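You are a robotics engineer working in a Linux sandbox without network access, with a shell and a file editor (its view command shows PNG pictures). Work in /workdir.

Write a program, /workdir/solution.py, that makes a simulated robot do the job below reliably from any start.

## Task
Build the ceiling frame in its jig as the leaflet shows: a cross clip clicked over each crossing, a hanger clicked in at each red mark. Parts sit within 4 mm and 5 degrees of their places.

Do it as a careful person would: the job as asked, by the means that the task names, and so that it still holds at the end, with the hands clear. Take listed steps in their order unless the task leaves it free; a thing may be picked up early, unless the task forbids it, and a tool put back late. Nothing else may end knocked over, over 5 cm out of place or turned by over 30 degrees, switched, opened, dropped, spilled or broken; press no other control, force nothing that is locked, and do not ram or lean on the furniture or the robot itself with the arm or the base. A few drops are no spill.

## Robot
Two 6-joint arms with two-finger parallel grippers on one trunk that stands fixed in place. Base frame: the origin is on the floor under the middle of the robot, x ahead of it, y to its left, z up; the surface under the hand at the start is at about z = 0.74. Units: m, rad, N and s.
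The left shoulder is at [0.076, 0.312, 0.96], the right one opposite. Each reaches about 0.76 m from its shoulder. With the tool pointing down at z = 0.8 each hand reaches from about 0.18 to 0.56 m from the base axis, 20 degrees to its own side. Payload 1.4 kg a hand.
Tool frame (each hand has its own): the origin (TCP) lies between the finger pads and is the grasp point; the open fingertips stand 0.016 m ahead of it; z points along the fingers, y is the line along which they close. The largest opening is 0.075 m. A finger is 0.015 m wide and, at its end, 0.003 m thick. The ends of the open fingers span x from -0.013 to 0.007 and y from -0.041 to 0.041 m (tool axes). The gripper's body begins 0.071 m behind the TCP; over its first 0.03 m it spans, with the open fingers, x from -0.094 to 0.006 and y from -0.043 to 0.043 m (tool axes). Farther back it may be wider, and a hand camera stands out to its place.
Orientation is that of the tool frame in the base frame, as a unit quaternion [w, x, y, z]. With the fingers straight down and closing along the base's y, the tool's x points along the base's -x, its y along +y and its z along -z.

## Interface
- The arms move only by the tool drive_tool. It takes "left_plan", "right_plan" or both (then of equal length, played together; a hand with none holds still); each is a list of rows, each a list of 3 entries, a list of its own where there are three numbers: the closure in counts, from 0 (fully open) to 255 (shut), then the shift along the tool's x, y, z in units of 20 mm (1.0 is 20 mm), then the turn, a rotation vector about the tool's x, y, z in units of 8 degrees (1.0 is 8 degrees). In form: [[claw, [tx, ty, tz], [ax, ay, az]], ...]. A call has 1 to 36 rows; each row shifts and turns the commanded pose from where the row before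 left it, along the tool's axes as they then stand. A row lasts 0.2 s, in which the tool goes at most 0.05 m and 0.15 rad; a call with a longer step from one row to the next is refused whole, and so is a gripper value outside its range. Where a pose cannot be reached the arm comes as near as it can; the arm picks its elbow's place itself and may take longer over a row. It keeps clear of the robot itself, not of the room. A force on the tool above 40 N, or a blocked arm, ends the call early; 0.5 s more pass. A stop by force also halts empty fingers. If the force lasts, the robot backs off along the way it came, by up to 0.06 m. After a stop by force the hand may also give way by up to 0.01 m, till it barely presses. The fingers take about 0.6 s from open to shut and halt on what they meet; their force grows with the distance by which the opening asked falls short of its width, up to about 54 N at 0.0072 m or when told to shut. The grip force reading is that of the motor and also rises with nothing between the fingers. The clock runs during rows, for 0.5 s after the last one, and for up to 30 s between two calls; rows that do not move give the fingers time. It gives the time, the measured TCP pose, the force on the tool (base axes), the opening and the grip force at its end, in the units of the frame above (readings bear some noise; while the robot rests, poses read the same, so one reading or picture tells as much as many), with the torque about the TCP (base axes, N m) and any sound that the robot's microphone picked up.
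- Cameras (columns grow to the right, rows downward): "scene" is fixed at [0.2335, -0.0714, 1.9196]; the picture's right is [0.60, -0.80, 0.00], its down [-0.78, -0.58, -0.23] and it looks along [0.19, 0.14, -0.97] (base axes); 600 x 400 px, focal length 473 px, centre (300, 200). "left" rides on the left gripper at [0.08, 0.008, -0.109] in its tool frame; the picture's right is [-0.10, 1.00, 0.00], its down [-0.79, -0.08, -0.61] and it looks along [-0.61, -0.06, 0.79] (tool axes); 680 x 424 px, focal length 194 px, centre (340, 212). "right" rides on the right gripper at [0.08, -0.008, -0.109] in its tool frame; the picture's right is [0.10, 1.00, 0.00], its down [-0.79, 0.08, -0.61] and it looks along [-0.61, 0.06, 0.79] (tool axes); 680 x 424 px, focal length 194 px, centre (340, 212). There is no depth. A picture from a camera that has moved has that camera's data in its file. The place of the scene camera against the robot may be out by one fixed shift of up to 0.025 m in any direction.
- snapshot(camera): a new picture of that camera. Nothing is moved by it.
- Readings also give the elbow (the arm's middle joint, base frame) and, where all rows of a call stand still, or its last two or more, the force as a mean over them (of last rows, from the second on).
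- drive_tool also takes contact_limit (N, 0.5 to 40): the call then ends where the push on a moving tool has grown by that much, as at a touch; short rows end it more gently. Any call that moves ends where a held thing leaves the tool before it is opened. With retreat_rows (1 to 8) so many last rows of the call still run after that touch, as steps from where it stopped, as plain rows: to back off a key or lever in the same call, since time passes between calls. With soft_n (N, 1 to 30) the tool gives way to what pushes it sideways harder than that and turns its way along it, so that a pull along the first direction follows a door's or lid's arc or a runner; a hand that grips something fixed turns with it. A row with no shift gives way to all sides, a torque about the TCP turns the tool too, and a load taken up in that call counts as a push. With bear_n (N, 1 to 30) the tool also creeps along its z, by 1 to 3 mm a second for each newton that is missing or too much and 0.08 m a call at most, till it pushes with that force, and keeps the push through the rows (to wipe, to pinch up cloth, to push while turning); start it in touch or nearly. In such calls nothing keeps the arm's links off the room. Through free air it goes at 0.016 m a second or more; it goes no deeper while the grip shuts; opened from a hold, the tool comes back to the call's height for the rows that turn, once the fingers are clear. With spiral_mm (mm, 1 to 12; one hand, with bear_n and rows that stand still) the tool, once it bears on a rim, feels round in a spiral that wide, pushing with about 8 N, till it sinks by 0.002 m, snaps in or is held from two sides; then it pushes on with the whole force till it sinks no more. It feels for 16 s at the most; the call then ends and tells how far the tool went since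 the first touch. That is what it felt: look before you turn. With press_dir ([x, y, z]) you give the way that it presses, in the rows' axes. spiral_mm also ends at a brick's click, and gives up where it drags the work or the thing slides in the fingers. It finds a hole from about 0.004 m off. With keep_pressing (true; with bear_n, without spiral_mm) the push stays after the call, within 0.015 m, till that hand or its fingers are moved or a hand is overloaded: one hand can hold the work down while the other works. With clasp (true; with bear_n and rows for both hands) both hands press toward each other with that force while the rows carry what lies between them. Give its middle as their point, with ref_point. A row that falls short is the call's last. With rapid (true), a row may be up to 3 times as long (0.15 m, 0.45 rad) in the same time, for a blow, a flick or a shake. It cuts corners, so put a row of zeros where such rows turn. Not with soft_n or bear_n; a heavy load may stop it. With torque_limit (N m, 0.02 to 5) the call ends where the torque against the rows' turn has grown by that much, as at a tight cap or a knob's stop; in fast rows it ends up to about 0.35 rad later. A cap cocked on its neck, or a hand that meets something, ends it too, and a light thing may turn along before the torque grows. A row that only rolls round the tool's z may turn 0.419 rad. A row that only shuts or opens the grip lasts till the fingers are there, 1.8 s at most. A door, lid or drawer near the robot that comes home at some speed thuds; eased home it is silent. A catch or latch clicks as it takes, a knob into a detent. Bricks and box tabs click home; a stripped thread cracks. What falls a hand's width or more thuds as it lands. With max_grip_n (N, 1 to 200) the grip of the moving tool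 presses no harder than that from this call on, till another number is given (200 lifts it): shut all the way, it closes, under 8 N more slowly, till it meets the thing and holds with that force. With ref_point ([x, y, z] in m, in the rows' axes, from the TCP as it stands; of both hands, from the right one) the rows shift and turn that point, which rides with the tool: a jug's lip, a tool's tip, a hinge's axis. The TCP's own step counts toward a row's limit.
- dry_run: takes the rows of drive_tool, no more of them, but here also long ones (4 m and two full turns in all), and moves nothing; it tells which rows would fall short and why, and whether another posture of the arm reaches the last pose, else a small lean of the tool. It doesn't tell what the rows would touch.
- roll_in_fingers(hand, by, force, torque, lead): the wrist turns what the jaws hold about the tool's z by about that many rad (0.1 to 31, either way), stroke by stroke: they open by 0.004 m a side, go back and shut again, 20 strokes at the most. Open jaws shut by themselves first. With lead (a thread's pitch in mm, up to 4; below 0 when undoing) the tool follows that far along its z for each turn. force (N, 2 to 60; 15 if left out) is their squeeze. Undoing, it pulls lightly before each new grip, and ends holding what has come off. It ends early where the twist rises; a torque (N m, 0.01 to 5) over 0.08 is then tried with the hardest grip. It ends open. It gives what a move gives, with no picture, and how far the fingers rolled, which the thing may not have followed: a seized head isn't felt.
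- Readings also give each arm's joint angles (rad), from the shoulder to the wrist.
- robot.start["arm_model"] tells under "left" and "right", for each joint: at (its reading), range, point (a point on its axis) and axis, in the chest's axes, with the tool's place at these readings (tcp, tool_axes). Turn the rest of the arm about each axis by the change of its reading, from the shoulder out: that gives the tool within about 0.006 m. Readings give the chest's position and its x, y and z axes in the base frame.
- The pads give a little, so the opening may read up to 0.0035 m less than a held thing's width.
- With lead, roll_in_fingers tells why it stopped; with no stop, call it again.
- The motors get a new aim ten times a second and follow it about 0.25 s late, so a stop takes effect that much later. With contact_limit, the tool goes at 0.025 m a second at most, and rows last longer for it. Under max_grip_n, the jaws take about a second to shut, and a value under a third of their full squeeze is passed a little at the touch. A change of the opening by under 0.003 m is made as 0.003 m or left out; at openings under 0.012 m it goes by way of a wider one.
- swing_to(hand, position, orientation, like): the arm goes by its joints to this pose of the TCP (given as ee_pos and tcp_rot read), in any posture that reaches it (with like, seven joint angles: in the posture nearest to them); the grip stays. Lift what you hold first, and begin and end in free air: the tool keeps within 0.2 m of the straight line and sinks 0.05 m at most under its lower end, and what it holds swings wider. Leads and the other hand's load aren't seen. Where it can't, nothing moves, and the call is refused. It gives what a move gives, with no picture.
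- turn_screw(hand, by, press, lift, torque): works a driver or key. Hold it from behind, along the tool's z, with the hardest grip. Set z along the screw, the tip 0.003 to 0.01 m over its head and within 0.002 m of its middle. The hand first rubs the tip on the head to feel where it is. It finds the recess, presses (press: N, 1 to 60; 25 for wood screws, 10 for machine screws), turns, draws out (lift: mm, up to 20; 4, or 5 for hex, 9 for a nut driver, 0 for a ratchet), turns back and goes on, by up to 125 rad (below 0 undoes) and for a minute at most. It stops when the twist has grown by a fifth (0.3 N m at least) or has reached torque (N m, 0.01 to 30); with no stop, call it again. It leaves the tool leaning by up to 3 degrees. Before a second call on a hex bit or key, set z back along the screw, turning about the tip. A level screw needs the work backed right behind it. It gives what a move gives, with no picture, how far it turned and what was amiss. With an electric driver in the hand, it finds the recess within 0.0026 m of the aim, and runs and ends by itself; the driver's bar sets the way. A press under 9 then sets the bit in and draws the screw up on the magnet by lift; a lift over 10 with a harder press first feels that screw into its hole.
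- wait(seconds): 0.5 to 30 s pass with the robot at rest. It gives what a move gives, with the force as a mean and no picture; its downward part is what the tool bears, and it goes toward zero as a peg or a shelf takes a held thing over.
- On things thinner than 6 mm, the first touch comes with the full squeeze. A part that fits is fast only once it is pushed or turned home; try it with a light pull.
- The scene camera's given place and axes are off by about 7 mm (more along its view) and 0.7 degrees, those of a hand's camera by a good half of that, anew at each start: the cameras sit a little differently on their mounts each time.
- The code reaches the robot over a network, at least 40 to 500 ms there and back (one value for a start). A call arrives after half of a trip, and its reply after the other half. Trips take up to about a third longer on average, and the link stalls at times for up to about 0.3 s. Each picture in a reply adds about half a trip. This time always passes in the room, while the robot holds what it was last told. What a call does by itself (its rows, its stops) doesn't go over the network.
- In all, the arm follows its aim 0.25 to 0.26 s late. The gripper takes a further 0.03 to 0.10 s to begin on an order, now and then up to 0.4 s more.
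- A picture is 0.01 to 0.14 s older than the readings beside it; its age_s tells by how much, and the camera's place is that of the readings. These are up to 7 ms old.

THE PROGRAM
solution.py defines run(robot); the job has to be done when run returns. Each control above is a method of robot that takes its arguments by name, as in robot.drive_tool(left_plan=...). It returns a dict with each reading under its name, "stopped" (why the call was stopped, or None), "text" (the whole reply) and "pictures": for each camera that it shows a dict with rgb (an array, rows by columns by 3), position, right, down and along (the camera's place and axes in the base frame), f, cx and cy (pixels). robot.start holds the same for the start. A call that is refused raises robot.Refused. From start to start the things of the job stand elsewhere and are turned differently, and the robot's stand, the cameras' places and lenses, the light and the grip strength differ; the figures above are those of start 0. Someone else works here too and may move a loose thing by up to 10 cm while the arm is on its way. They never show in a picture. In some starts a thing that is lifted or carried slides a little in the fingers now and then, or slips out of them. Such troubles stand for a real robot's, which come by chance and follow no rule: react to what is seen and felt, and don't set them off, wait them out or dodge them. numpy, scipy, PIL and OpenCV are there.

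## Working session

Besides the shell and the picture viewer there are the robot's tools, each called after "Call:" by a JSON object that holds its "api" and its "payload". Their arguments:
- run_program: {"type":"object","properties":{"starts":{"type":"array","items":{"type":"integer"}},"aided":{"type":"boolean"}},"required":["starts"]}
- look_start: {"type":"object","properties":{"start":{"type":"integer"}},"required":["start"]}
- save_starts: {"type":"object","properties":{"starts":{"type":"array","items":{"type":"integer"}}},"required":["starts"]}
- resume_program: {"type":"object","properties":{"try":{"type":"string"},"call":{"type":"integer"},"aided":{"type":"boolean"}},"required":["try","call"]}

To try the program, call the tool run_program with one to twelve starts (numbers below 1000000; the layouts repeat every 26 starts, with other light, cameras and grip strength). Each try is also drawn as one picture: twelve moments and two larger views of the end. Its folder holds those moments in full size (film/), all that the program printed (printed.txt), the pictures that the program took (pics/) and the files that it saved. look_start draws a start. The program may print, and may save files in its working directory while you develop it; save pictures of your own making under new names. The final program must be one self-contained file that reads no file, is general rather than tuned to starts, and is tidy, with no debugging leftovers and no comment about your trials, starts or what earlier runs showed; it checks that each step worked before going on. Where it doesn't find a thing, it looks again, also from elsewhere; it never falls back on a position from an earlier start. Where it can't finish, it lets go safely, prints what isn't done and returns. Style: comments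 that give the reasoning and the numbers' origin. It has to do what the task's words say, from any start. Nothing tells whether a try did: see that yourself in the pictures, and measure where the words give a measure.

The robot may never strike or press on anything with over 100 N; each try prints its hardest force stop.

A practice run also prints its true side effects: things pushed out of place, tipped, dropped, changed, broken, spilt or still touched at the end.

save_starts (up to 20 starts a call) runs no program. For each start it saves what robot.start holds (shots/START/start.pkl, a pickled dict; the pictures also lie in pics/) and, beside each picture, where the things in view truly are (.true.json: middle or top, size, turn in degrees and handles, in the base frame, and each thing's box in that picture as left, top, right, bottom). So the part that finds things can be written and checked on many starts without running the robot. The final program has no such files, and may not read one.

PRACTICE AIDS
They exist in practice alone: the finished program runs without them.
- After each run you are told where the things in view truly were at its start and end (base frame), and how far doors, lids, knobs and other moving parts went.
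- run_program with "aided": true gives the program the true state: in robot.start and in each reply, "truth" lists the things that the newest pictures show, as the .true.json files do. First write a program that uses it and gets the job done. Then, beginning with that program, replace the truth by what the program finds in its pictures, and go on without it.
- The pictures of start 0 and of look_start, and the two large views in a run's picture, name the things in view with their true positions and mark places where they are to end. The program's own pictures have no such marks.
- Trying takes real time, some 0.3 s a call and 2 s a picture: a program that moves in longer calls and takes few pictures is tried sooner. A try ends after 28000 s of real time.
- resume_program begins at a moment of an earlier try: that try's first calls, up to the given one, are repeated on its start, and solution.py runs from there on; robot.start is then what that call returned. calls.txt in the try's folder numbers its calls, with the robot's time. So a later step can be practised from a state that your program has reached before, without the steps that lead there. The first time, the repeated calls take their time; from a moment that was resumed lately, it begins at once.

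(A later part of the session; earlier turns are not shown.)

```bash
cd /workdir && cat src/e_room.py src/f_search.py src/g_plan.py
```

```text
# ---------------------------------------------------------------------------------------------
# Keeping clear: the hand is a cloud of balls, everything else is boxes.
# ---------------------------------------------------------------------------------------------

def finger_balls():
    """(x, y, z, radius) in mm, row by row up the finger; higher balls include a margin."""
    balls = []
    for z, back, front, radius in ((14.3, -2, 1, 1.5), (11, -6, 5, 1.5), (7, -10.5, 5, 1.5), (2, -14, 5, 1.8),
                                   (-4, -18, 4.5, 2.3), (-10, -22, 4, 3), (-17, -25, 3, 4),
                                   (-26, -30, 2, 6), (-38, -40, 0, 9), (-55, -65, -3, 14)):
        count = 1 + math.ceil((front - back) / max(6, 1.8 * radius))
        balls += [(x, radius, z, radius) for x in np.linspace(back, front, count)]
    return np.array(balls)


FINGER_BALLS = finger_balls()
BODY_BALLS = np.array([*[(x, y, -90, 23) for x in (-12, -44, -76) for y in (-38, 0, 38)],
                       (-44, 0, -125, 40), (-44, 0, -166, 42),                    # motors
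                       (75, -8, -129, 27), (75, 8, -129, 27),                     # camera
                       (45, 0, -128, 24), (10, 0, -130, 24)]) * MM                # its bracket
HAND_RADII = np.r_[np.tile(FINGER_BALLS[:, 3], 2) * MM, BODY_BALLS[:, 3]]


def room(P, radii, bodies, floor=TABLE):
    """For each row of balls, the least distance from the bodies and the floor (up to 40 mm)."""
    free = np.minimum(P[..., 2] - floor - radii, 0.04)
    radii = np.broadcast_to(radii, free.shape)
    for shape, T in bodies:
        Q = carry(inv(T), P)
        near = np.maximum(shape.lo - Q, Q - shape.hi).max(-1) < radii + 0.04
        if near.any():
            free[near] = np.minimum(free[near], shape.distance(Q[near]) - radii[near])
    return free.min(-1)


def hand_balls(tools, opening):
    """Centres of the hand's balls at a row of tool poses; opening may differ by row."""
    fingers = on_fingers(FINGER_BALLS[:, :3], 0)
    fingers = fingers + np.multiply.outer(np.ones(len(tools)) * opening / 2, np.sign(fingers) * (0, 1, 0))
    return np.concatenate([carry(tools, fingers), carry(tools, BODY_BALLS[:, :3])], 1)


def hand_room(arm, q, opening, bodies, floor=TABLE):
    """Clearance of hand, wrist and forearm at joint angles q (n x 6), with the other arm parked."""
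    bodies = [*bodies, (PARKED_ARM, pose((0.17, -0.42 * arm.side, 1.13)))]
    joints = chain(q)[1] + arm.true_foot
    links = np.stack([joints[:, 3] + s * (joints[:, 2] - joints[:, 3]) for s in (0, 0.2, 0.4)], 1)
    balls = np.concatenate([hand_balls(arm.forward(q), opening), links], 1)
    return room(balls, np.r_[HAND_RADII, [0.045] * 3], bodies, floor)


def find_route(arm, goal, bodies, load=None):
    """A path of joint angles to the goal angles that keeps 20 mm clear, except near its ends.

    load holds the points of a carried part, in the tool frame. The lowest route is preferred,
    so that a part that slips has not far to fall."""
    def clearance(q):
        floor = TABLE + 0.02      # so that it also passes over parts that someone has moved
        free = hand_room(arm, q, arm.opening, bodies, floor)
        return free if load is None else np.minimum(free, room(carry(arm.forward(q), load), 0, bodies, floor))

    def lifted(q, height):
        T = arm.forward(q)
        above = arm.backward(raised(T, height))
        if within_limits(above, 0.5):
            return above
        return q - np.eye(6)[1] * height / max(0.3, norm(T[:2, 3] - arm.foot[:2]))

    start = arm.joints
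    ends = clearance(np.array([start, goal])) - 2 * MM
    heights = sorted(((a, b) for a in (0, 0.03, 0.06, 0.1, 0.15) for b in (0, 0.03, 0.06, 0.1, 0.15)), key=sum)
    options = [[lifted(start, a), lifted(goal, b)] for a, b in heights]
    for k in range(150):
        via = lifted((start + goal) / 2, 0.12) + RNG.normal(size=6) * (0.1 + k / 300)
        options.append([lifted(start, RNG.uniform(0, 0.15)), via, lifted(goal, RNG.uniform(0, 0.15))])
    for margin, vias in [(margin, vias) for margin in (0.02, 0.008) for vias in options]:
        corners = np.array([start, *vias, goal])
        path = np.concatenate([np.linspace(a, b, 1 + math.ceil(np.abs(b - a).max() / 0.03))[1:]
                               for a, b in zip(corners, corners[1:])] + [[goal]])
        path = np.concatenate([[start], path])
        way = np.r_[0, np.cumsum(norm(np.diff(arm.forward(path)[:, :3, 3], axis=0)))]
        need = np.minimum(ends[0] + 5 * margin * way, ends[1] + 5 * margin * (way[-1] - way))
        need = np.minimum(need, margin)
        if within_limits(corners[1:-1], -0.5).all() and all(
                (clearance(path[::k]) >= need[::k]).all() for k in (5, 1)):
            return path
    return None


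# ---------------------------------------------------------------------------------------------
# Searching for parts whose place is not known: many poses are tried against several pictures.
# ---------------------------------------------------------------------------------------------

class Ground:
    """A height map of the table and of what is known to lie on it."""
    CELL, CORNER, SIZE = 2 * MM, np.array([0, -1.2]), (600, 1200)

    def __init__(self, bodies):
        self.height = np.full(self.SIZE, TABLE, np.float32)
        for body in bodies:
            self.add(*body)

    def add(self, shape, T):
        for box in shape.boxes:
            corners = carry(T, np.stack(np.meshgrid(*box.T), -1).reshape(-1, 3))
            outline = cv2.convexHull(self.cells(corners)[:, ::-1].copy())
            top = cv2.fillConvexPoly(np.zeros_like(self.height), outline, corners[:, 2].max())
            self.height = np.maximum(self.height, top)

    def taken(self, shape, T):
        """Whether something else lies where this would lie."""
        P = shape.middle + 0.8 * (shape.points - shape.middle)
        return (self.under(carry(T, P)) > TABLE + MM).mean() > 0.15

    def cells(self, P):
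        return np.rint((P[..., :2] - self.CORNER) / self.CELL).astype(np.int32)

    def under(self, P):
        return self.height[tuple(np.moveaxis(np.clip(self.cells(P), 0, np.subtract(self.SIZE, 1)), -1, 0))]

    def drop(self, shape, poses):
        """Lowers each pose until it touches, and lets it tip for as long as its middle sinks."""
        P = shape.points[::max(1, len(shape.points) // 50)] - shape.middle

        def lowered(T):
            Q = carry(T, P)
            return raised(T, (self.under(Q) - Q[..., 2]).max(1)[:, None])

        poses = lowered(poses @ pose(shape.middle))
        uneven = np.nonzero(np.ptp(self.under(carry(poses, P)), axis=1) > 0)[0]
        for angle in np.repeat([12, 6, 3, 1.5], 3) * DEG if len(uneven) else ():
            tipped = lowered(nudge(poses[uneven], RNG.normal(size=(len(uneven), 6)) * (0, 0, 0, angle, angle, 0)))
            lower = tipped[:, 2, 3] < poses[uneven, 2, 3]
            poses[uneven[lower]] = tipped[lower]
        return poses @ pose(-shape.middle)


def rate_across(pictures, shape, P, D, poses, tolerance):
    """The mean of each pose's two best ratings, among the pictures that show it from near by."""
    middles = carry(poses, shape.middle[None])[:, 0]
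    ratings = np.full((len(pictures) + 2, len(poses)), 0.25)
    for rating, pic in zip(ratings, pictures):
        distance = norm(middles - pic.camera[:3, 3])
        near = np.nonzero(distance < 0.45)[0]
        near = near[pic.shows(middles[near], [])]
        if len(near):
            # Far off, a pixel is coarse, and any pose finds edges: the tolerance shrinks to match.
            for group, scale in ((near[distance[near] < 0.32], 1), (near[distance[near] >= 0.32], 0.7)):
                if len(group):
                    rating[group] = pic.rate(P, D, poses[group], tolerance * scale)
    return np.sort(ratings, 0)[-2:].mean(0)


def propose(pictures, shape, rest, lo, hi, ground, tipping, count):
    """The likeliest poses of a shape that lies on this rest, with its middle between lo and hi."""
    from_above = ~shape.hides(inv(rest)[:3, 2] * 10, shape.points)
    order = draw(from_above * shape.weights, 70)
    P, D = shape.points[order], shape.directions[order]
    # One pose per 8 x 8 mm, and per turn that moves the part's ends by 10 mm.
    arm = norm((shape.hi - shape.lo) @ np.abs(rest[:2, :3].T)) / 2
    turns = math.pi if abs(rest[2, 2]) > 0.9 else 2 * math.pi
    total = int(np.prod((hi - lo) / (8 * MM)) * turns * max(arm, 0.05) / 0.01)
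    poses, ratings = [], []
    for first in range(0, total, 20000):
        u = np.outer(np.arange(first, first + 20000), 1.22074408 ** -np.arange(1.0, 4)) % 1   # an even spread
        T = pose(np.c_[lo + u[:, :2] * (hi - lo), np.full(len(u), TABLE)], about(2, u[:, 2] * turns)) @ rest
        T = ground.drop(shape, T) if tipping else T[ground.under(T[:, :3, 3]) < TABLE + MM]
        rating = rate_across(pictures, shape, P[:30], D[:30], T, 6)
        best = np.argsort(-rating)[:max(200, 3000 * 20000 // total)]
        poses.append(T[best])
        ratings.append(rating[best])
    poses, rating = np.concatenate(poses), np.concatenate(ratings)
    scatter = np.array([3 * MM, 3 * MM, tipping * 1.5 * MM, *[tipping * 2 * MM / arm] * 2, 3 * MM / arm])
    for keep, tolerance, size in ((1500, 4, 1), (500, 3, 0.5), (200, 3, 0.3)):
        # Each survivor is replaced by the best of its variants, so that no part crowds out another.
        poses = np.repeat(poses[np.argsort(-rating)[:keep]], 8, 0) @ pose(shape.middle)
        poses = nudge(poses, RNG.normal(size=(len(poses), 6)) * scatter * size) @ pose(-shape.middle)
        rating = rate_across(pictures, shape, P, D, poses, tolerance).reshape(-1, 8)
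        poses, rating = poses[rating.argmax(1) + 8 * np.arange(len(rating))], rating.max(1)
        rating[~leading(poses, rating, shape, 3)] = 0
    return [(rating[k], poses[k]) for k in np.argsort(-rating * leading(poses, rating, shape, 1))[:count]]


def leading(poses, rating, shape, count):
    """Marks the poses that have fewer than count better ones close by."""
    middles, axes = carry(poses, shape.middle[None])[:, 0], poses[:, :3, 0]
    close = (cdist(middles, middles) < 12 * MM) & (np.abs(axes @ axes.T) > math.cos(15 * DEG))
    return (close & (rating > rating[:, None])).sum(1) < count


def verify(pictures, shape, T, bodies, tipping):
    """Fits a proposed pose in the three pictures that show it best, and joins the results."""
    P = carry(T, shape.points[::3])
    worth = [pic.shows(P, [(shape, T), *bodies]).mean() / norm(P.mean(0) - pic.camera[:3, 3]) ** 2 for pic in pictures]
    views = [k for k in np.argsort(worth)[-3:] if worth[k] > max(0.8, 0.25 * max(worth))]
    if not views:
        return Match(T)
    doubt = spread((2.5, 2.5, 0.5 + 2 * tipping), (0.3 + 3 * tipping, 0.3 + 3 * tipping, 3))
    matches = [locate(pictures[k], shape, T, doubt + pictures[k].doubt(T), bodies, tries=300, keep=1) for k in views]
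    weights = np.array([worth[k] for k in views])
    score = np.average([m.score for m in matches], weights=weights)
    weights *= [m.score ** 4 + 1e-9 for m in matches]
    return Match(nudge(T, np.average([gap(m.pose, T) for m in matches], 0, weights)), score)


def search(pictures, shape, rests, count, lo, hi, bodies, tipping=False, least=0.6):
    """Up to count poses of a shape, with its middle between lo and hi, among the known bodies.
    With tipping, it may also lie on top of them. Real parts score about 0.8, chance about 0.45."""
    ground, found, doubtful = Ground(bodies), [], []

    def accept(match, score):
        if match.score > score and len(found) < count and (tipping or not ground.taken(shape, match.pose)):
            found.append(match.pose)
            ground.add(shape, match.pose)

    proposals = [p for rest in rests for p in propose(pictures, shape, rest, lo, hi, ground, tipping, 40)]
    for rating, T in sorted(proposals, key=lambda p: -p[0]):
        if len(found) < count and len(doubtful) < 25 and (tipping or not ground.taken(shape, T)):
            doubtful.append(verify(pictures, shape, T, bodies + [(shape, S) for S in found], tipping))
            accept(doubtful[-1], 0.85 if tipping else 0.76)
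            log(f"   {shape.name} {rating:.2f} {doubtful[-1].score:.2f} {np.round(T[:3, 3], 3)} {T[2, 2]:.1f}")  #DEV
    for match in sorted(doubtful, key=lambda m: -m.score):
        accept(match, least)
    return found


def find_leaflet(pictures, jig):
    """The leaflet stands behind the jig and faces the robot."""
    places = jig @ grid(np.arange(0.2, 0.4, 0.008), np.arange(-0.12, 0.12, 0.008), np.arange(-9, 10, 1.5) * DEG, 0)
    places = places @ LEAFLET_ON_FOOT
    return places[sum(pic.rate(LEAFLET.points[::3], LEAFLET.directions[::3], places, 4) for pic in pictures).argmax()]


# ---------------------------------------------------------------------------------------------
# Which hand takes which part how, and where it is set down in between if it needs a new grip.
# ---------------------------------------------------------------------------------------------

PAD = np.array([-1, 0, 7.5]) * MM  # the spot of the pads that is laid on a part, 8 mm from the tip
FINGERTIP = np.array([0, 0, 15.5]) * MM
LIFT = 35 * MM                     # a part is first lifted straight up by this much
REGRIP = 1.5                       # cost of setting a part down, against that of awkward grips
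TWINS = pose(R=about(2, [0, math.pi]))   # every part looks the same after half a turn


def backed(tools, distance):
    """Tool poses drawn back along the fingers."""
    return tools @ pose(-np.multiply.outer(distance, UP))


def lean(tools):
    return np.arccos(np.clip(-tools[..., 2, 2], -1, 1))


class Kind:
    """A sort of part: its shape, the ways to hold it and the ways it can lie on a flat top."""

    def __init__(self, shape, grips, rests, steepest, rims, snaps):
        """grips: (closing axis, width, spot, skew, cost). A skewed grip is not square to the part:
        it reaches farther, but serves only to fetch the part. steepest: the tool's largest lean
        at the seat. rims: (height over the seat, sideways reach in x and y, dip in x and y) of
        each narrow place on the way in, see Job.pass_rim."""
        self.shape, self.steepest, self.snaps = shape, steepest * DEG, snaps
        self.rims = [[np.multiply(value, MM) for value in rim] for rim in rims]
        self.rests = []
        for turn in np.multiply(rests, DEG):
            T = pose(-rot(turn) @ shape.middle, rot(turn))
            self.rests.append(raised(T, -carry(T, shape.points)[:, 2].min()))
        found = [(about(2, skewed * DEG) @ about(axis, turn) @ tool_axes(yaw), spot, width, skewed, cost)
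                 for axis, width, spot, skewed, cost in grips
                 for yaw in ((90, -90), (0, 180))[axis] for turn in np.arange(0, 360, 7.5) * DEG]
        R, spots, widths, skews, costs = map(np.array, zip(*found))
        grasps, widths = pose(spots * MM - R @ PAD, R), widths * MM             # tool in part frame
        own = [(shape, np.eye(4))]
        hand = hand_balls(grasps, widths + 8 * MM)
        over_table = np.array([room(carry(raised(rest, TABLE), hand), HAND_RADII, []) for rest in self.rests])
        keep = (room(hand, HAND_RADII, own, floor=-1) > 1.5 * MM) & (over_table > 1.5 * MM).any(0)
        self.grasps, self.widths, self.costs, self.square = grasps[keep], widths[keep], costs[keep], skews[keep] == 0
        self.on_rest = over_table[:, keep] > 1.5 * MM
        # How far the hand must draw back until even the shut fingers would be clear of the part.
        ways = np.arange(10, 100, 5) * MM
        touch = [room(hand_balls(backed(self.grasps, way), 0), HAND_RADII, own, floor=-1) < 2 * MM for way in ways]
        self.depths = (ways[:, None] * touch).max(0) + 5 * MM

    def lying(self, T):
        """The pose T made to lie squarely on the table or the jig's plate, if it does so within 5 mm."""
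        shape = self.shape
        for rest in [rest @ turn for rest in self.rests for turn in TWINS]:
            tilt = np.cross(T[:3, :3] @ rest[2, :3], UP)
            level = nudge(T @ pose(shape.middle), np.r_[0, 0, 0, tilt]) @ pose(-shape.middle)
            for top in (TABLE, TABLE + PLATE * MM):
                level = raised(level, top - carry(level, shape.points)[:, 2].min())
                if level[2, :3] @ rest[2, :3] > 0.999 and norm(carry(level - T, shape.points)).max() < 5 * MM:
                    return level
        return None


def channel_kind(shape):
    grips = [(1, 47, (x, 0, 11.5), 0, (x / 70) ** 2) for x in range(-100, 101, 20)]
    return Kind(shape, grips, [(0, 0, 0)], 45, [(10, (3, 3), (4, 3))], snaps=False)


SHORTS, LONGS = channel_kind(SHORT), channel_kind(LONG)
# Only its ends tell where along a short channel the fingers are. The gripper's body hides the far
# one; the one under the camera is in the picture if it is less than 0.1 m from the fingers.
SHORTS.costs += 1.5 * (SHORT.hi[0] - SHORTS.grasps[:, 0, 3] * np.sign(SHORTS.grasps[:, 0, 0]) > 0.09)
# A clip goes on over the long channel's lips first, and then between those of the short one.
CLIPS = Kind(CLIP, [(0, 52, (0, 0, 21), 0, 0), (1, 36, (0, 0, 26.5), 0, 0.2),
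                    *[(0, 52, (0, y, z), 0, 1) for y, z in ((9, 15), (-9, 15), (0, 9))],
                    *[(1, 36, (x, 0, 16), 0, 1) for x in (-23, 23)],
                    *[(0, 57, (0, 0, 21), a, 0.8) for a in (-15, 15)], *[(1, 42, (0, 0, 26.5), a, 0.8) for a in (-15, 15)]],
             [(0, 0, 0), (90, 0, 0), (0, 90, 0), (180, 0, 0)], 35,
             [(27.7, (2.5, 0), (-3, 0)), (9.7, (0, 2.5), (0, 2.5))], snaps=True)
# A hanger is held by its stem. Lying, it rests on the edge of its foot and on the stem's end.
# It goes in between the lips first, and then between the two tabs on the channel's floor.
HANGERS = Kind(HANGER, [(axis, width, (o * axis, o * (1 - axis), z), 0, abs(o) / 30 + (z - 55) ** 2 / 4000)
                        for axis, width in ((0, 14), (1, 12)) for o in (-3, 0, 3) for z in (45, 60, 75, 90)],
               [(0, 0, 0), (0, 96, 0), (98, 0, 0)], 25,
               [(16.7, (0, 2.5), (0, 2.5)), (5, (2.5, 0), (2, 0))], snaps=True)


class Part:
    def __init__(self, kind, T):
        self.kind = kind
        self.seat = None          # the seat that it has been put in
        self.tried = np.zeros((2, len(kind.grasps)))   # by arm: extra cost of grasps like those used before
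        self.lay(T)

    def lay(self, T):
        """Takes T as the pose, made level if the part lies on a flat top."""
        level = None if self.seat is not None else self.kind.lying(T)
        self.pose, self.level = (T, False) if level is None else (level, True)

    @property
    def body(self):
        return self.kind.shape, self.pose

    @property
    def middle(self):
        return carry(self.pose, self.kind.shape.middle[None])[0]


def strain(arm, tools, reserve=1.0):
    """How awkward tool poses are for an arm; infinite if it can't take them."""
    q = arm.backward(tools)
    cost = (lean(tools) / (60 * DEG)) ** 2 + 4 * np.maximum(1.0 - q[..., 2], 0) ** 2
    cost += np.maximum(np.abs(q[..., 5]) - 1.5, 0) + np.maximum(np.abs(q[..., 3:5]).max(-1) - 1.1, 0)
    return np.where(within_limits(q, reserve) & (lean(tools) < 91 * DEG), cost, np.inf)


def hold_costs(arm, tools, widths, depths, bodies, reserve=1.0):
    """The same, given that the open hand must fit in, draw back and lift among these bodies."""
    cost = strain(arm, tools, reserve)
    widths, depths = np.broadcast_to(widths, cost.shape), np.broadcast_to(depths, cost.shape)
    for stop in (tools, raised(tools, LIFT), backed(tools, depths / 2), backed(tools, depths + 10 * MM)):
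        ok = np.isfinite(cost)
        if ok.any():
            q = arm.backward(stop[ok])
            free = hand_room(arm, q, widths[ok] + 8 * MM, bodies)
            fits = within_limits(q, reserve / 2) & (free > (2 * reserve - 1) * 1.5 * MM)
            cost[ok] += np.where(fits, np.maximum(1 - free / (3.5 * MM), 0) * 0.3, np.inf)
    return cost


def seat_costs(arm, kind, seats, grasps, widths, depths, bodies, reserve=1.0):
    """For each grasp, the cost of the best seat and that seat's pose."""
    poses = np.array([S @ turn for S in seats for turn in TWINS])
    slant = lean(poses[:, None] @ grasps)
    cost = np.full(slant.shape, np.inf)
    for k, S in enumerate(poses):
        ok = slant[k] < kind.steepest + (1 - reserve) * 10 * DEG
        cost[k, ok] = hold_costs(arm, S @ grasps[ok], widths[ok], depths[ok], bodies, reserve)
    cost += (slant / kind.steepest) ** 2
    return cost.min(0), poses[cost.argmin(0)]


class Plan:
    """The cheapest way to get one part of a kind into one of some seats.

    Every grasp of every arm has a cost to go: that of seating the part with it, or of setting
    the part down somewhere and going on from there with a new grasp, up to three times."""

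    def __init__(self, arms, jig, kind, seats, bodies):
        self.arms, self.jig, self.kind, self.seats, self.bodies = arms, jig, kind, seats, bodies
        self.finish = np.array([seat_costs(arm, kind, seats, kind.grasps, kind.widths, kind.depths, bodies)[0]
                                for arm in arms]) + np.where(kind.square, 0, np.inf)
        self.places = None

    def picks(self, T, bodies):
        """Per arm and grasp, the cost of taking a part that lies at T."""
        kind = self.kind
        return np.array([hold_costs(arm, T @ kind.grasps, kind.widths, kind.depths, bodies) for arm in self.arms])

    def find_places(self):
        """Draws free places on the table and on the jig's plate. Their costs leave out the
        neighbours until a place comes into question."""
        kind, count = self.kind, 4000
        rest = RNG.integers(-len(kind.rests), min(3, len(kind.rests)), count).clip(0)
        # The table's near edge lies 0.17 m before the jig's middle.
        xy = RNG.uniform((-0.13, -0.5), (0.25, 0.5), (count, 2))
        z = (np.abs(xy) < JIG.hi[:2]).all(1) * PLATE * MM
        places = self.jig @ pose(np.c_[xy, z], about(2, RNG.uniform(0, 2 * math.pi, count))) @ np.array(kind.rests)[rest]
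        P = carry(places, kind.shape.points[::max(1, len(kind.shape.points) // 60)])
        free = room(P, 0, [(RAILS if shape is JIG else shape, T) for shape, T in self.bodies], floor=-1)
        ok = np.nonzero((free > 15 * MM) & (carry(inv(self.jig), P)[..., 0].min(1) > -0.15))[0][:700]
        self.places, self.tops, self.checked = places[ok], TABLE + z[ok], np.zeros(len(ok), bool)
        self.tolls = REGRIP + 0.5 * (1 - free[ok] / 0.04)
        self.holds = np.full((len(ok), *self.finish.shape), np.inf, np.float32)
        for k, usable in enumerate(kind.on_rest[rest[ok]]):
            self.holds[k][:, usable] = [strain(arm, self.places[k] @ kind.grasps[usable]) for arm in self.arms]

    def solve(self, first):
        """first(to_go, onward) gives a cost and the place where its way first stops, if it does.
        The places on that way are checked, until the best way has only checked ones."""
        if self.places is None:
            self.find_places()
        for _ in range(80):
            to_go = self.finish + self.kind.costs
            for _ in range(3):
                onward = (self.holds + to_go.astype(np.float32)).min((1, 2)) + self.tolls
                via = self.holds + onward[:, None, None].astype(np.float32)
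                to_go = np.minimum(self.finish, via.min(0)) + self.kind.costs
            result, k = first(to_go, onward, via)
            for _ in range(3):
                if k is None or not self.checked[k]:
                    break
                arm, grasp = np.unravel_index((self.holds[k] + to_go).argmin(), to_go.shape)
                k = self.next_place(via, arm, grasp)
            if k is None or self.checked[k]:
                return result
            self.holds[k] = np.maximum(self.holds[k], self.picks(self.places[k], self.bodies))
            self.checked[k] = True
        return None

    def next_place(self, via, arm, grasp):
        k = via[:, arm, grasp].argmin()
        return k if via[k, arm, grasp] < self.finish[arm, grasp] else None

    def choose(self, parts, bodies_without):
        """The part to take next, with the indices of the arm and the grasp; None if there is none."""
        starts = np.array([self.picks(part.pose, bodies_without(part)) + part.tried for part in parts])

        def first(to_go, onward=None, via=None):
            total = starts + to_go
            part, arm, grasp = np.unravel_index(total.argmin(), total.shape)
            if np.isinf(total.min()):
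                return None, None
            return (parts[part], arm, grasp), None if via is None else self.next_place(via, arm, grasp)

        direct = self.finish + self.kind.costs
        return first(direct)[0] if (starts + direct).min() < REGRIP + 1 else self.solve(first)

    def destination(self, arm, grasp, index, may_seat=True):
        """Where a part goes that is held much as with the kind's grasp of this index: its pose
        there, and whether that is a seat. None if there is no such place."""
        kind, one = self.kind, slice(index, index + 1)
        (cost,), (seat,) = seat_costs(arm, kind, self.seats, grasp[None], kind.widths[one], kind.depths[one], self.bodies, 0.5)
        cost += 0 if may_seat and kind.square[index] else np.inf
        if cost < REGRIP + 1:
            return seat, True
        if self.places is None:
            self.find_places()
        # If the part has slid so that the fingers stand out under it, it is let go from that much higher.
        places = np.concatenate([self.places @ turn for turn in TWINS])
        tips = (carry(places @ grasp, on_fingers(FINGER_BALLS[:, :3], kind.widths[index] + 8 * MM))[..., 2]
                - HAND_RADII[:-len(BODY_BALLS)]).min(1)
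        fall = np.maximum(np.tile(self.tops, 2) + 1.5 * MM - tips, 0)
        places[:, 2, 3] += fall
        puts = hold_costs(arm, places @ grasp, kind.widths[one], kind.depths[one], self.bodies, 0.7) + fall / (2 * MM)

        def first(to_go, onward, via):
            total = puts + np.tile(np.minimum(onward, 30), 2)   # a dead end is still better than none
            k = total.argmin()
            if total[k] < cost:
                return (places[k], False), k % len(onward)
            return (seat, True) if np.isfinite(cost) else None, None

        return self.solve(first)


def plan_rake(arms, part, bodies):
    """For a part that no grasp reaches: an arm, and where its shut fingertips press on the part
    and where they draw it to. Leaning far over on its side, the hand reaches 0.1 m farther."""
    shape, T = part.body
    # The tips go on the highest surface over the part's middle.
    plumb = part.middle + np.outer(np.arange(60, -20, -0.5) * MM, UP)
    spot = plumb[np.argmax((shape.distance(carry(inv(T), plumb)) < 0.5 * MM) | (plumb[:, 2] < TABLE))]
    yaw, pitch, roll = (a.ravel() for a in np.meshgrid(np.arange(-90, 91, 15), np.arange(0, 71, 10), (-90, -45, 0, 45, 90)))
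    tools = pose(spot, tool_axes(yaw, pitch) @ about(2, roll * DEG)) @ pose(-FINGERTIP)
    for _ in range(8):            # in a channel, a leaning finger comes to rest on the lip instead
        clear = room(hand_balls(raised(tools, 3 * MM), 0), HAND_RADII, [part.body], floor=-1) > 0
        tools[~clear, 2, 3] += 3 * MM
    angle, length = (a.ravel() for a in np.meshgrid(np.arange(0, 360, 10) * DEG, np.arange(0.04, 0.17, 0.02)))
    pulls = about(2, angle)[..., 0] * length[:, None]
    P = carry(T, shape.points[::max(1, len(shape.points) // 40)])
    free = np.min([room(P + share * pulls[:, None], 0, bodies, floor=-1) for share in np.linspace(0.25, 1, 7)], 0)
    best = (np.inf, None)
    for arm in arms:
        start = np.where(clear, hold_costs(arm, tools, -8 * MM, 10 * MM, bodies, 0.6), np.inf)
        left = norm((spot + pulls - arm.true_foot)[:, :2])
        for k in np.argsort(left + (free < 12 * MM))[:12] if np.isfinite(start).any() else ():
            if free[k] > 4 * MM and left[k] < norm((spot - arm.true_foot)[:2]) - 0.02:
                cost = start + 30 * left[k] + sum(hold_costs(arm, pose(share * pulls[k]) @ tools, -8 * MM, 10 * MM, bodies, 0.6)
                                                  for share in (0.5, 1)) / 4
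                if cost.min() < best[0]:
                    best = (cost.min(), (arm, tools[cost.argmin()], pulls[k]))
    return best[1]


def seat_at(x, y, z, yaw):
    return pose(np.array([x, y, z]) * MM, about(2, yaw * DEG))


# The leaflet's steps 2 to 6, with the seats in the jig's frame. The far hangers go in first:
# standing, they would be in the hand's way.
STEPS = [(SHORTS, [seat_at(0, y, PLATE, 0) for y in (-PITCH, 0, PITCH)]),
         (LONGS, [seat_at(x, 0, PLATE + 18, 90) for x in (-GAUGE, GAUGE)]),
         *[(CLIPS, [seat_at(x, y, PLATE + 36 - 27.7, 0) for y in (-PITCH, 0, PITCH)]) for x in (-GAUGE, GAUGE)],
         *[(HANGERS, [seat_at(x, y, PLATE + 19.3, 90) for y in (-MARK, MARK)]) for x in (GAUGE, -GAUGE)]]
```

```bash
cd /workdir && cat src/h_job.py
```

```text
# ---------------------------------------------------------------------------------------------
# The job
# ---------------------------------------------------------------------------------------------

# The rows of Job.pass_rim: share of the reach, depth under the rim (mm), share of the dip, share
# of the twist, push downward and push sideways (N).
SWEEP = np.array([
    (-1, -3, 1, 0, 0, 0), (-1, 0, 1, 0, 1, 0), (-1, 2, 1, 0, 2, 0), (-1, 3, 1, 0, 2, 0), (-1, 3, 1, 0, 2, 0),
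    (-0.5, 3, 1, 0, 2, 0.2), (0, 3, 1, 0, 2, 0.4), (0.3, 3, 1, 0, 2, 0.7), (0.7, 4, 1, 0, 2, 0.7),
    (0.7, 4, 1, 0, 2, 0.7), (0.3, 5, 0.6, 1, 2, 0.7), (0.3, 5, 0.3, 1, 2, 0.5), (0, 6, 0, -1, 2, 0.2),
    (0, 6, 0, -1, 2, 0), (0, 6, 0, 1, 2, 0), (0, 6, 0, 1, 2, 0), (0, 6, 0, -0.5, 2, 0), (0, 6, 0, 0, 2, 0)])
# Where each hand looks from at first: azimuth from its shoulder (outward is positive), reach,
# height, lean and turn of the tool. The first views show the jig, the others the table around it.
SURVEY = [(-40, 0.30, 0.93, 0, 0), (-40, 0.34, 0.90, 0, -60), (-45, 0.44, 0.90, 15, 25), (-20, 0.48, 0.92, 20, 0),
          (5, 0.47, 0.92, 14, 30), (-15, 0.45, 0.92, 0, 90), (5, 0.36, 0.92, 0, 90), (30, 0.40, 0.92, 0, 70),
          (40, 0.34, 0.92, 0, 20), (-15, 0.25, 0.93, 0, 85), (-5, 0.25, 0.95, 0, 0)]
STOCK = {LONGS: 2, SHORTS: 3, CLIPS: 6, HANGERS: 4}   # long ones first: a short one looks like half of one
THERE, GONE = 0.6, 0.45           # scores of a fit over which a part is there, and under which it is not
EMPTY = 4 * MM                    # fingers that are less open than this hold nothing


class Lost(Trouble):
    """A part is not where it was."""

    def __init__(self, part):
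        super().__init__(f"a {part.kind.shape.name} is not where it was")
        self.part = part


def misfit(shape, T, seat):
    """How far the worst lower corner of a part is from its place in a seat: sideways, and in height."""
    corners = shape.lo * [(1, 1, 1), (-1, 1, 1), (1, -1, 1), (-1, -1, 1)]
    off = min((carry(T - seat @ turn, corners) for turn in TWINS), key=lambda d: norm(d).sum())
    return norm(off[:, :2]).max(), np.abs(off[:, 2]).max()


class Job:
    def __init__(self, robot):
        self.link = Link(robot)
        self.arms = [Arm(self.link, hand) for hand in ("left", "right")]
        self.arm = None           # the arm at work; the other one is parked
        self.jig = self.leaflet = None
        self.surveys = 0
        self.parts = []
        self.held = None          # the part in the hand
        self.grasp = None         # the tool's pose in that part's frame
        self.grip = None          # the index of that grasp as it was planned

    def bodies(self, *without):
        """All that the hands must keep clear of. The frame is fixed by the first sight of the
        jig, which may be out by 25 mm, so the trunk is placed by the shoulders."""
        left, right = (arm.true_foot for arm in self.arms)
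        trunk = pose((left + right) / 2, about(2, math.atan2(*(left - right)[:2] * (-1, 1))))
        fixed = [(TRUNK, trunk), (JIG, self.jig), (LEAFLET, self.leaflet)]
        return [b for b in fixed if b[1] is not None] + [p.body for p in self.parts if p not in without]

    # -- moving about --

    def use(self, arm):
        if self.arm not in (None, arm):
            self.park()
        self.arm = arm

    def park(self):
        self.travel(pose((0.22, 0.5 * self.arm.side, 0.97), tool_axes(50 * self.arm.side)))

    def travel(self, goal, run_up=False):
        """Takes the hand, with what it holds, to a tool pose."""
        arm = self.arm
        load = None if self.held is None else carry(inv(self.grasp), self.held.kind.shape.points[::4])
        if norm(gap(goal, arm.tool)[:3]) > 0.1:
            arm.trim = np.eye(4)
        path = find_route(arm, arm.backward(goal), self.bodies(self.held), load)
        if path is None:
            raise Trouble("no free way for the hand")
        arm.follow(path, run_up=run_up)

    # -- seeing --

    def calibrate_camera(self):
        """The fingers' outline tells how the camera sits on its hand."""
        arm = self.arm
        pic = Picture(self.link.snapshot(arm.hand), np.eye(4), arm.mount, arm.opening)
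        doubt = levered(spread((2.5, 2.5, 4.5), 0.25, arm.mount[:3, :3]), -arm.mount[:3, 3])
        match = locate(pic, Fingers(arm.opening), np.eye(4), doubt, tries=4000)
        log("camera", arm.hand, round(match.score, 2), np.round((inv(match.pose) @ arm.mount)[:3, 3] / MM, 1))  #DEV
        if match.score > 0.75:
            arm.mount = inv(match.pose) @ arm.mount
        return match.score > 0.75

    def observe(self):
        """A picture. If it shows enough of the jig, that corrects its pose and the arm's model."""
        arm = self.arm
        pic = arm.look()
        if self.held is not None:
            self.held.pose = pic.tool @ inv(self.grasp)
        if arm.sightings:
            match = locate(pic, JIG, self.jig, pic.doubt(self.jig), [p.body for p in self.parts],
                           1000 if len(arm.sightings) > 3 else 6000)
        else:
            match = find_jig(pic)
        if match.score > (0.65 if arm.sightings else 0.7) and match.seen > 0.06 and match.odd < 8:
            if self.jig is None:
                self.jig = pose((*match.pose[:2, 3], TABLE), about(2, rotvec(match.pose[:3, :3])[2]))
            pic.tool_doubt = levered(match.covariance, pic.tool[:3, 3] - match.pose[:3, 3])
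            pic.tool = self.jig @ inv(match.pose) @ pic.tool
            arm.learn(pic.tool, pic.tool_doubt)
            pic.sighted = True
        return pic

    def sight_held(self, pic, mm, degrees):
        """Fits the held part. The pads fix it across them; along them it may have slipped by so
        many mm and degrees. If the fit is poor, it is tried again for a larger slip."""
        part, matches = self.held, []
        if self.arm.opening < EMPTY:
            raise Lost(part)
        expected = pic.tool @ inv(self.grasp)
        skew = 0.7 if part.kind.square[self.grip] else 6
        for mm, degrees in ((mm, degrees), (12, 15)):
            askew = skew + degrees / 10
            doubt = spread((mm, 0.5 + mm / 20, mm), (askew, degrees, askew), pic.tool[:3, :3])
            doubt = levered(doubt, expected[:3, 3] - carry(pic.tool, PAD[None])[0]) + spread(0.1, 0.05)
            matches.append(locate(pic, part.kind.shape, expected, doubt, self.bodies(part), 1000 + 500 * round(mm)))
            if matches[-1].score > 0.72:
                break
        match = max(matches, key=lambda m: m.score - 0.02 * matches.index(m))
        if match.score > 0.5:
            self.grasp = inv(match.pose) @ pic.tool
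        part.pose = pic.tool @ inv(self.grasp)
        return match.score > 0.5

    def sight_part(self, pic, part, mm, degrees, anchor=False):
        """Fits a part that lies near its known pose. False if it shows to be gone, None if the
        picture doesn't tell. With anchor, the part's being level on the table corrects the hand's pose."""
        tilt, height = (0.3, 0.7) if part.level else (2, 1.5)
        doubt = pic.doubt(part.pose) + spread((mm, mm, height), (tilt, tilt, degrees))
        match = locate(pic, part.kind.shape, part.pose, doubt, self.bodies(part), 300 + 200 * round(mm), 2)
        if match.score < THERE or match.seen < 0.1:
            return False if match.score < GONE and match.seen > 0.2 else None
        part.lay(match.pose)
        if anchor:
            fix = part.pose @ inv(match.pose)
            self.arm.trim, pic.tool = fix @ self.arm.trim, fix @ pic.tool
        return True

    def look_at(self, point, count):
        """Pictures of a spot from 0.25 m, each from another side."""
        R = tool_axes(RNG.uniform(-180, 180, 400), RNG.uniform(0, 40, 400))
        views = pose(point, R) @ pose((-0.035, 0, -0.14))
        costs = [hold_costs(arm, views, 0.12, 0, self.bodies()) + 0.3 * (arm is not self.arm) for arm in self.arms]
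        k = int(np.argmin([np.sort(cost)[10] for cost in costs]))
        self.use(self.arms[k])
        self.arm.set_opening(0.075)
        pictures, cost = [], costs[k]
        while len(pictures) < count and np.isfinite(cost).any():
            view = views[cost.argmin()]
            self.travel(view)
            pictures.append(self.observe())
            cost += 2 * np.exp(-(norm(gap(views, view)[:, 3:]) / 0.7) ** 2)
        return pictures

    def tour(self, arm, jitter):
        """One hand's pictures of its half of the table."""
        self.use(arm)
        arm.set_opening(0.075)
        calibrated, taken = bool(arm.sightings) or self.calibrate_camera(), []
        for view in SURVEY + RNG.uniform(-1, 1, (len(SURVEY), 5)) * (10, 0.02, 0.01, 0, 20) * jitter:
            azimuth, reach, height, pitch, turn = view
            p = arm.true_foot + about(2, azimuth * arm.side * DEG)[:, 0] * reach
            T = pose((p[0], p[1], height), tool_axes((azimuth + turn) * arm.side, pitch))
            q = arm.backward(T[None])
            if within_limits(q, 0).all() and hand_room(arm, q, arm.opening, self.bodies())[0] > 0.01:
                self.travel(T)
                calibrated = calibrated or self.calibrate_camera()
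                taken.append((arm.read_joints, self.observe()))
        for joints, pic in taken:
            if not pic.sighted:   # by now the arm's model is better than when this was taken
                pic.tool, pic.tool_doubt = arm.predict(joints)[0], arm.doubt(joints)
        return [pic for joints, pic in taken]

    def survey(self):
        """Looks the table over with both hands, drops the loose parts that are no longer where
        they were, and adds those that are missing. Each survey looks from other places."""
        again, self.surveys = self.surveys > 0, self.surveys + 1
        pictures = [pic for arm in self.arms[::-1] for pic in self.tour(arm, again)]
        if not all(arm.sightings for arm in self.arms):
            raise Trouble("the jig was not found")
        self.leaflet = find_leaflet(pictures, self.jig)
        for part in [part for part in self.parts if part.seat is None]:
            if verify(pictures, *part.body, self.bodies(part), not part.level).score < THERE:
                self.parts.remove(part)
        # Parts are laid out on the table, and clips upright; only later may they have fallen.
        areas = [((-0.17, -0.8), (0.48, 0.8), False)] + again * [((-0.17, -0.25), (0.2, 0.25), True)]
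        for lo, hi, tipping in areas:
            for kind, count in STOCK.items():
                count -= sum(part.kind is kind for part in self.parts)
                rests = kind.rests[:1] if kind is CLIPS and not again else kind.rests
                found = count and search(pictures, kind.shape, rests, count, self.jig[:2, 3] + lo,
                                         self.jig[:2, 3] + hi, self.bodies(), tipping)
                self.parts += [Part(kind, T) for T in found or ()]
        mark(self, "surveyed")  #DEV

    def find_again(self, part):
        """Searches for a part that was moved or has fallen: close by first, and then farther off."""
        self.parts.remove(part)
        spot, pictures = np.r_[part.middle[:2], TABLE + 0.02], []
        for radius, offsets in ((0.05, [(0, 0)]), (0.13, []), (0.2, [(0, 0.13), (0, -0.13), (0.08, 0), (-0.08, 0)])):
            for offset in offsets:
                pictures += self.look_at(spot + (*offset, 0), 1 if pictures else 3)
            found = search(pictures, part.kind.shape, part.kind.rests, 1, spot[:2] - radius, spot[:2] + radius,
                           self.bodies(), tipping=True, least=0.72 if radius < 0.1 else 0.66)
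            if found:
                if part.seat is not None and max(misfit(part.kind.shape, found[0], part.seat)) > 6 * MM:
                    part.seat = None
                part.lay(found[0])
                self.parts.append(part)
                mark(self, "found again")  #DEV
                return

    # -- handling --

    def best_opening(self, tool, width):
        """The opening that leaves most room between a part and its neighbours."""
        openings = np.minimum(width + np.array([24, 20, 16, 12, 8]) * MM, 0.075)
        q = np.tile(self.arm.backward(backed(tool, 3 * MM)), (len(openings), 1))
        return openings[np.argmax(np.round(hand_room(self.arm, q, openings, self.bodies()) / MM))]

    def check_around(self, part):
        """Looks at a part from close by, and at the loose parts around it."""
        pic = self.observe()
        if not self.sight_part(pic, part, 5, 4, anchor=True):
            raise Lost(part)
        for other in self.parts:
            near = other.kind.shape.distance(carry(inv(other.pose), pic.tool[None, :3, 3]))[0] < 0.13
            if near and other is not part and other.seat is None and self.sight_part(pic, other, 2, 2) is False:
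                raise Lost(other)

    def pick(self, part, grip):
        arm, kind = self.arm, part.kind
        grasp, width, depth = kind.grasps[grip], kind.widths[grip], kind.depths[grip]
        arm.set_opening(self.best_opening(part.pose @ grasp, width))
        self.travel(backed(part.pose @ grasp, depth + 25 * MM), run_up=True)
        self.check_around(part)
        if np.isinf(hold_costs(arm, (part.pose @ grasp)[None], width, depth, self.bodies(part), 0.4)).all():
            raise Trouble("no room for the planned grip")
        arm.settle(backed(part.pose @ grasp, depth + 3 * MM), 1.5 * MM)
        if not self.sight_part(self.observe(), part, 1.5, 1.5, anchor=True):
            raise Lost(part)
        if norm(gap(backed(part.pose @ grasp, depth + 3 * MM), arm.tool)[:2]) > 1.5 * MM:
            arm.settle(backed(part.pose @ grasp, depth + 3 * MM), 1.5 * MM)
        arrived = arm.arrive(part.pose @ grasp) < 5 * MM
        if arrived:
            arm.set_opening(0)
        if not arrived or abs(arm.opening - width) > (4 if kind.square[grip] else 10) * MM:
            log("   opening", arm.opening, width, arrived)  #DEV
            arm.set_opening(self.best_opening(arm.tool, width))
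            arm.line(backed(arm.tool, depth + 15 * MM))
            raise Trouble(f"the fingers did not close on a {kind.shape.name}")
        self.held, self.grasp, self.grip = part, inv(part.pose) @ arm.tool, grip
        self.link.snapped = False
        arm.line(raised(arm.tool, LIFT))
        self.sight_held(self.observe(), 2, 3)

    def release(self):
        arm, part = self.arm, self.held
        part.pose = arm.tool @ inv(self.grasp)
        opening, self.held = self.best_opening(arm.tool, arm.opening), None
        arm.set_opening(opening)
        arm.line(backed(arm.tool, part.kind.depths[self.grip] + 20 * MM))

    def press(self, place, force):
        """Holds the part at a pose and pushes it straight down with this force."""
        arm = self.arm
        aims = arm.bearing(place @ self.grasp, inv(self.grasp)[:3, 3], -force * UP)
        arm.play(arm.paced(np.linspace(arm.aim, aims, 9), 0.006 + 0.0005 * force))

    def put_down(self, place):
        arm, part, grasp = self.arm, self.held, self.grasp
        self.travel(raised(place @ grasp, 20 * MM), run_up=True)
        self.sight_held(self.observe(), 3, 4)
        if not within_limits(arm.backward(place @ self.grasp), 0) or (place @ (grasp - self.grasp))[2, 3] > 5 * MM:
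            raise Trouble(f"a {part.kind.shape.name} has slid in the fingers")
        arm.settle(raised(place @ self.grasp, 8 * MM), 2 * MM, 1)
        self.press(place, 1.5)
        self.press(arm.tool @ inv(self.grasp), 0)
        self.release()
        part.lay(Ground(self.bodies(part)).drop(part.kind.shape, place[None])[0])
        if self.sight_part(self.observe(), part, 3, 3) is False:
            raise Lost(part)

    def rake(self, part):
        """Draws a part nearer under the shut fingertips."""
        plan = plan_rake(self.arms, part, self.bodies(part))
        if plan is None:
            raise Trouble(f"a {part.kind.shape.name} is out of reach")
        arm, tool, pull = plan
        log("rake", part.kind.shape.name, arm.hand, part.middle, lean(tool) / DEG, pull)  #DEV
        self.use(arm)
        arm.set_opening(0.075)
        self.travel(backed(raised(tool, 25 * MM), 30 * MM), run_up=True)
        before = part.middle
        self.check_around(part)
        tool = pose(part.middle - before) @ tool
        arm.set_opening(0)
        arm.settle(raised(tool, 12 * MM), 2 * MM)
        shares = np.r_[0, 0, np.linspace(0, 1, math.ceil(norm(pull) / 0.006)), 1]
        aims = arm.bearing(pose(np.outer(shares, pull)) @ tool, FINGERTIP, -2.5 * UP + pull / norm(pull))
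        arm.play(np.r_[arm.paced(np.linspace(arm.aim, aims[0], 9), 0.006), aims])
        arm.line(backed(raised(pose(pull) @ tool, 40 * MM), 10 * MM), 0.012)
        part.pose = pose(pull) @ part.pose
        self.find_again(part)

    # -- fitting --

    def seat_now(self, pic, seat):
        """A clip's or hanger's seat as the channels under it lie: they have some play in the jig."""
        shift = np.zeros(3)
        for part in self.parts if self.held.kind.snaps else ():
            if part.seat is not None and not part.kind.snaps and abs((inv(part.seat) @ seat)[1, 3]) < 0.02:
                if self.sight_part(pic, part, 1, 0.4) is False or max(misfit(*part.body, part.seat)) > 5 * MM:
                    part.pose = part.seat
                moved = (part.pose @ inv(part.seat) @ seat - seat)[:3, 3] * (1, 1, 0)
                across = part.seat[:3, 1]
                shift += across * (moved @ across) if self.held.kind is CLIPS else moved
        return pose(np.clip(shift, -3 * MM, 3 * MM)) @ seat

    def line_up(self, seat, height):
        """Brings the held part over its seat by sight. Gives the seat as it was last seen."""
        arm, part = self.arm, self.held
        for k in range(4):
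            pic = self.observe()
            if not self.sight_held(pic, *((1.5, 2) if k else (5, 5))) and k:
                raise Trouble(f"the held {part.kind.shape.name} can't be made out")
            now = self.seat_now(pic, seat)
            side, high = misfit(*part.body, raised(now, height))
            log(f"  aim {np.round(gap(part.pose, raised(now, height)) / np.repeat([MM, DEG], 3), 1)} worst {side / MM:.1f} {high / MM:.1f} seat {np.round(gap(now, seat)[:2] / MM, 1)}")  #DEV
            q = arm.backward((now @ self.grasp)[None])
            if not within_limits(q, 0.2).all() or hand_room(arm, q, arm.opening, self.bodies(part))[0] < -2 * MM:
                raise Trouble(f"a {part.kind.shape.name} has slid in the fingers")
            if side < 2 * MM and high < 4 * MM or k == 3:
                return now
            arm.settle(raised(now, height) @ self.grasp, 1.5 * MM)

    def pass_rim(self, seat, rim, attempt):
        """Works the part past a place where it has less play than the hand's aim is good for.

        It comes down off-centre with one edge dipped, so that this edge is sure to be inside,
        and slides over under a light push until the edge meets the wall and the rest drops in.
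        Then it is levelled and twisted a little to and fro. Each attempt takes another corner."""
        arm, (height, reach, dip) = self.arm, rim
        size = (self.held.kind.shape.hi - self.held.kind.shape.lo)[:2]
        lead = np.array([(1, 1), (-1, -1), (1, -1), (-1, 1)][attempt % 4]) * (reach > 0)
        tilt = (lead * dip / size)[::-1] * (-1, 1)
        over, depth, tilted, twist, down, side = SWEEP.T
        moves = np.c_[np.outer(over, lead * reach), np.maximum(height - depth * MM, 0), np.outer(tilted, tilt),
                      twist * min(1.5 * DEG, 6 * MM / size[0])]
        force = np.outer(down, -UP) + np.outer(side, seat[:3, :2] @ lead)
        aims = arm.bearing(seat @ nudge(np.eye(4), moves) @ self.grasp, inv(self.grasp)[:3, 3], force)
        arm.play(np.r_[arm.paced(np.linspace(arm.aim, aims[0], 9), 0.008), aims])
        status(self, seat, f"rim {height / MM:.0f}")  #DEV
        return (arm.tool @ inv(self.grasp) - seat)[2, 3] < height - 2.5 * MM

    def push_home(self, seat):
        """Presses the part down, and if it snaps in, harder and harder until that is heard.
        Resting on a rim it would be twisted out of the fingers, so it is first seen to be down."""
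        kind = self.held.kind
        self.press(seat, 3)
        status(self, seat, "light")  #DEV
        if not self.link.snapped:
            self.sight_held(self.observe(), 1.5, 3)
            side, high = misfit(*self.held.body, seat)
            log("   seen", np.round(gap(self.held.pose, seat) / np.repeat([MM, DEG], 3), 1), round(side / MM, 1), round(high / MM, 1))  #DEV
            if side > 5 * MM or high > min(0.75 * kind.rims[-1][0], 5 * MM):
                return False
        for force in (8, 13, 18, 23, 28, 33) if kind.snaps else ():
            if not self.link.snapped:
                self.press(seat, force)
                status(self, seat, f"F {force}")  #DEV
        self.press(seat, 0.5)
        return self.link.snapped or not kind.snaps

    def insert(self, seat):
        part, rims = self.held, self.held.kind.rims
        height = rims[0][0] + 8 * MM
        self.travel(raised(seat @ self.grasp, height + 4 * MM), run_up=True)
        for attempt in range(5):
            now = self.line_up(seat, height)
            mark(self, "aimed")  #DEV
            passed = all(self.pass_rim(now, rim, attempt) or rim is rims[-1] for rim in rims)
            if passed and self.push_home(now) or self.link.snapped:
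                return self.leave_in(seat)
            self.arm.line(raised(now, height) @ self.grasp, run_up=True)
        raise Trouble(f"a {part.kind.shape.name} does not go in")

    def leave_in(self, seat):
        """Lets go of the part in its seat. A snap proves that it is home; a channel is looked at."""
        part = self.held
        part.seat, part.level = seat, True
        self.release()
        part.pose = seat
        if not part.kind.snaps:
            if self.sight_part(self.observe(), part, 2, 1) is False:
                raise Lost(part)
            log("   inspect", np.round(np.array(misfit(*part.body, seat)) / MM, 1))  #DEV
            if max(misfit(*part.body, seat)) > 5 * MM:
                part.seat, part.level = None, False

    # -- the whole job --

    def empty_seats(self, kind, seats):
        filled = [part.seat[:3, 3] for part in self.parts if part.kind is kind and part.seat is not None]
        return [S for S in self.jig @ np.array(seats) if all(norm(S[:3, 3] - p) > 0.01 for p in filled)]

    def next_step(self):
        """The first step of the leaflet that is not finished: its kind and its empty seats."""
        steps = [(kind, self.empty_seats(kind, seats)) for kind, seats in STEPS]
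        return next((step for step in steps if step[1]), None)

    def advance(self, kind, seats, may_seat):
        """Takes one part of this kind to a seat, or a stage nearer to one."""
        if self.held is None:
            loose = [part for part in self.parts if part.kind is kind and part.seat is None]
            if not loose:
                self.survey()
                raise Trouble(f"a {kind.shape.name} had to be searched for")
            # What lies on the jig goes first, as it may be in the way of the others.
            on_jig = [part for part in loose if (np.abs(carry(inv(self.jig), part.middle[None])) < JIG.hi)[0, :2].all()]
            plan = Plan(self.arms, self.jig, kind, seats, self.bodies())
            choice = on_jig and plan.choose(on_jig, self.bodies) or plan.choose(loose, self.bodies)
            if choice is None:
                part = min(loose, key=lambda p: p.tried.min() + min(norm(p.middle - a.foot) for a in self.arms))
                part.tried += 0.1
                return self.rake(part)
            part, side, grip = choice
            unlike = norm(gap(kind.grasps, kind.grasps[grip]) / np.repeat([30 * MM, 25 * DEG], 3))
            part.tried[side] += 0.6 * np.exp(-unlike ** 2)
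            self.use(self.arms[side])
            log("picking", kind.shape.name, self.arm.hand, part.middle.round(3).tolist(), f"lean {lean(part.pose @ kind.grasps[grip]) / DEG:.0f}", (carry(kind.grasps[grip], PAD[None])[0] / MM).round())  #DEV
            self.pick(part, grip)
            log("picked", self.arm.opening, np.round(gap(self.grasp, kind.grasps[grip]) / np.repeat([MM, DEG], 3), 1))  #DEV
        plan = Plan(self.arms, self.jig, kind, seats, self.bodies(self.held))
        found = plan.destination(self.arm, self.grasp, self.grip, may_seat)
        if found is None:
            raise Trouble(f"no place for the held {kind.shape.name}")
        place, final = found
        log("to", "seat" if final else "stopover", ((inv(self.jig) @ place)[:3, 3] / MM).round(), f"up {place[2, 2]:.1f} lean {lean(place @ self.grasp) / DEG:.0f}")  #DEV
        return self.insert(place) if final else self.put_down(place)

    def recover(self, trouble):
        """Gets the hand clear after a trouble, and looks for what is lost."""
        arm, part, lost = self.arm, self.held, getattr(trouble, "part", None)
        if part is not None:
            arm.set_opening(0)    # if the part is gone, this gives the fingers time to show it
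            T = arm.tool @ inv(self.grasp)
            if self.link.snapped:
                self.leave_in(min(self.next_step()[1], key=lambda seat: misfit(part.kind.shape, T, seat)) )
            elif arm.opening < EMPTY:
                part.pose, self.held, lost = T, None, part
        if arm.tool[2, 3] < TABLE + 0.12:
            arm.line(raised(arm.tool, 40 * MM))
        if lost is not None:
            self.find_again(lost)

    def inspect(self):
        """A last look at the frame from three sides. A part that is not seen in its seat is searched for."""
        pictures = self.look_at(self.jig[:3, 3] + 0.07 * UP, 3)
        for part in list(self.parts):
            match = verify(pictures, *part.body, self.bodies(part), tipping=True)
            log("   final", part.kind.shape.name, round(match.score, 2), np.round(np.array(misfit(part.kind.shape, match.pose, part.seat)) / MM, 1))  #DEV

    def build(self):
        trouble, in_a_row = None, 0
        for _ in range(120):
            try:
                if trouble is not None:
                    last, trouble = trouble, None
                    self.recover(last)
                # Parts that are not known of may be in the way, and may be what goes wrong.
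                while self.held is None and self.surveys < 3 and len(self.parts) < sum(STOCK.values()):
                    self.survey()
                if self.held is None and in_a_row % 4 == 3:
                    self.survey()
                step = self.next_step()
                if step is None:
                    self.inspect()
                    return
                self.advance(*step, may_seat=self.held is None or not in_a_row)
                mark(self, "advanced")  #DEV
                in_a_row = 0
            except Trouble as caught:
                print("Trouble:", caught)
                trouble, in_a_row = caught, in_a_row + 1
                if in_a_row > 9:
                    return


def run(robot):
    job = Job(robot)
    job.build()
    job.park()
```

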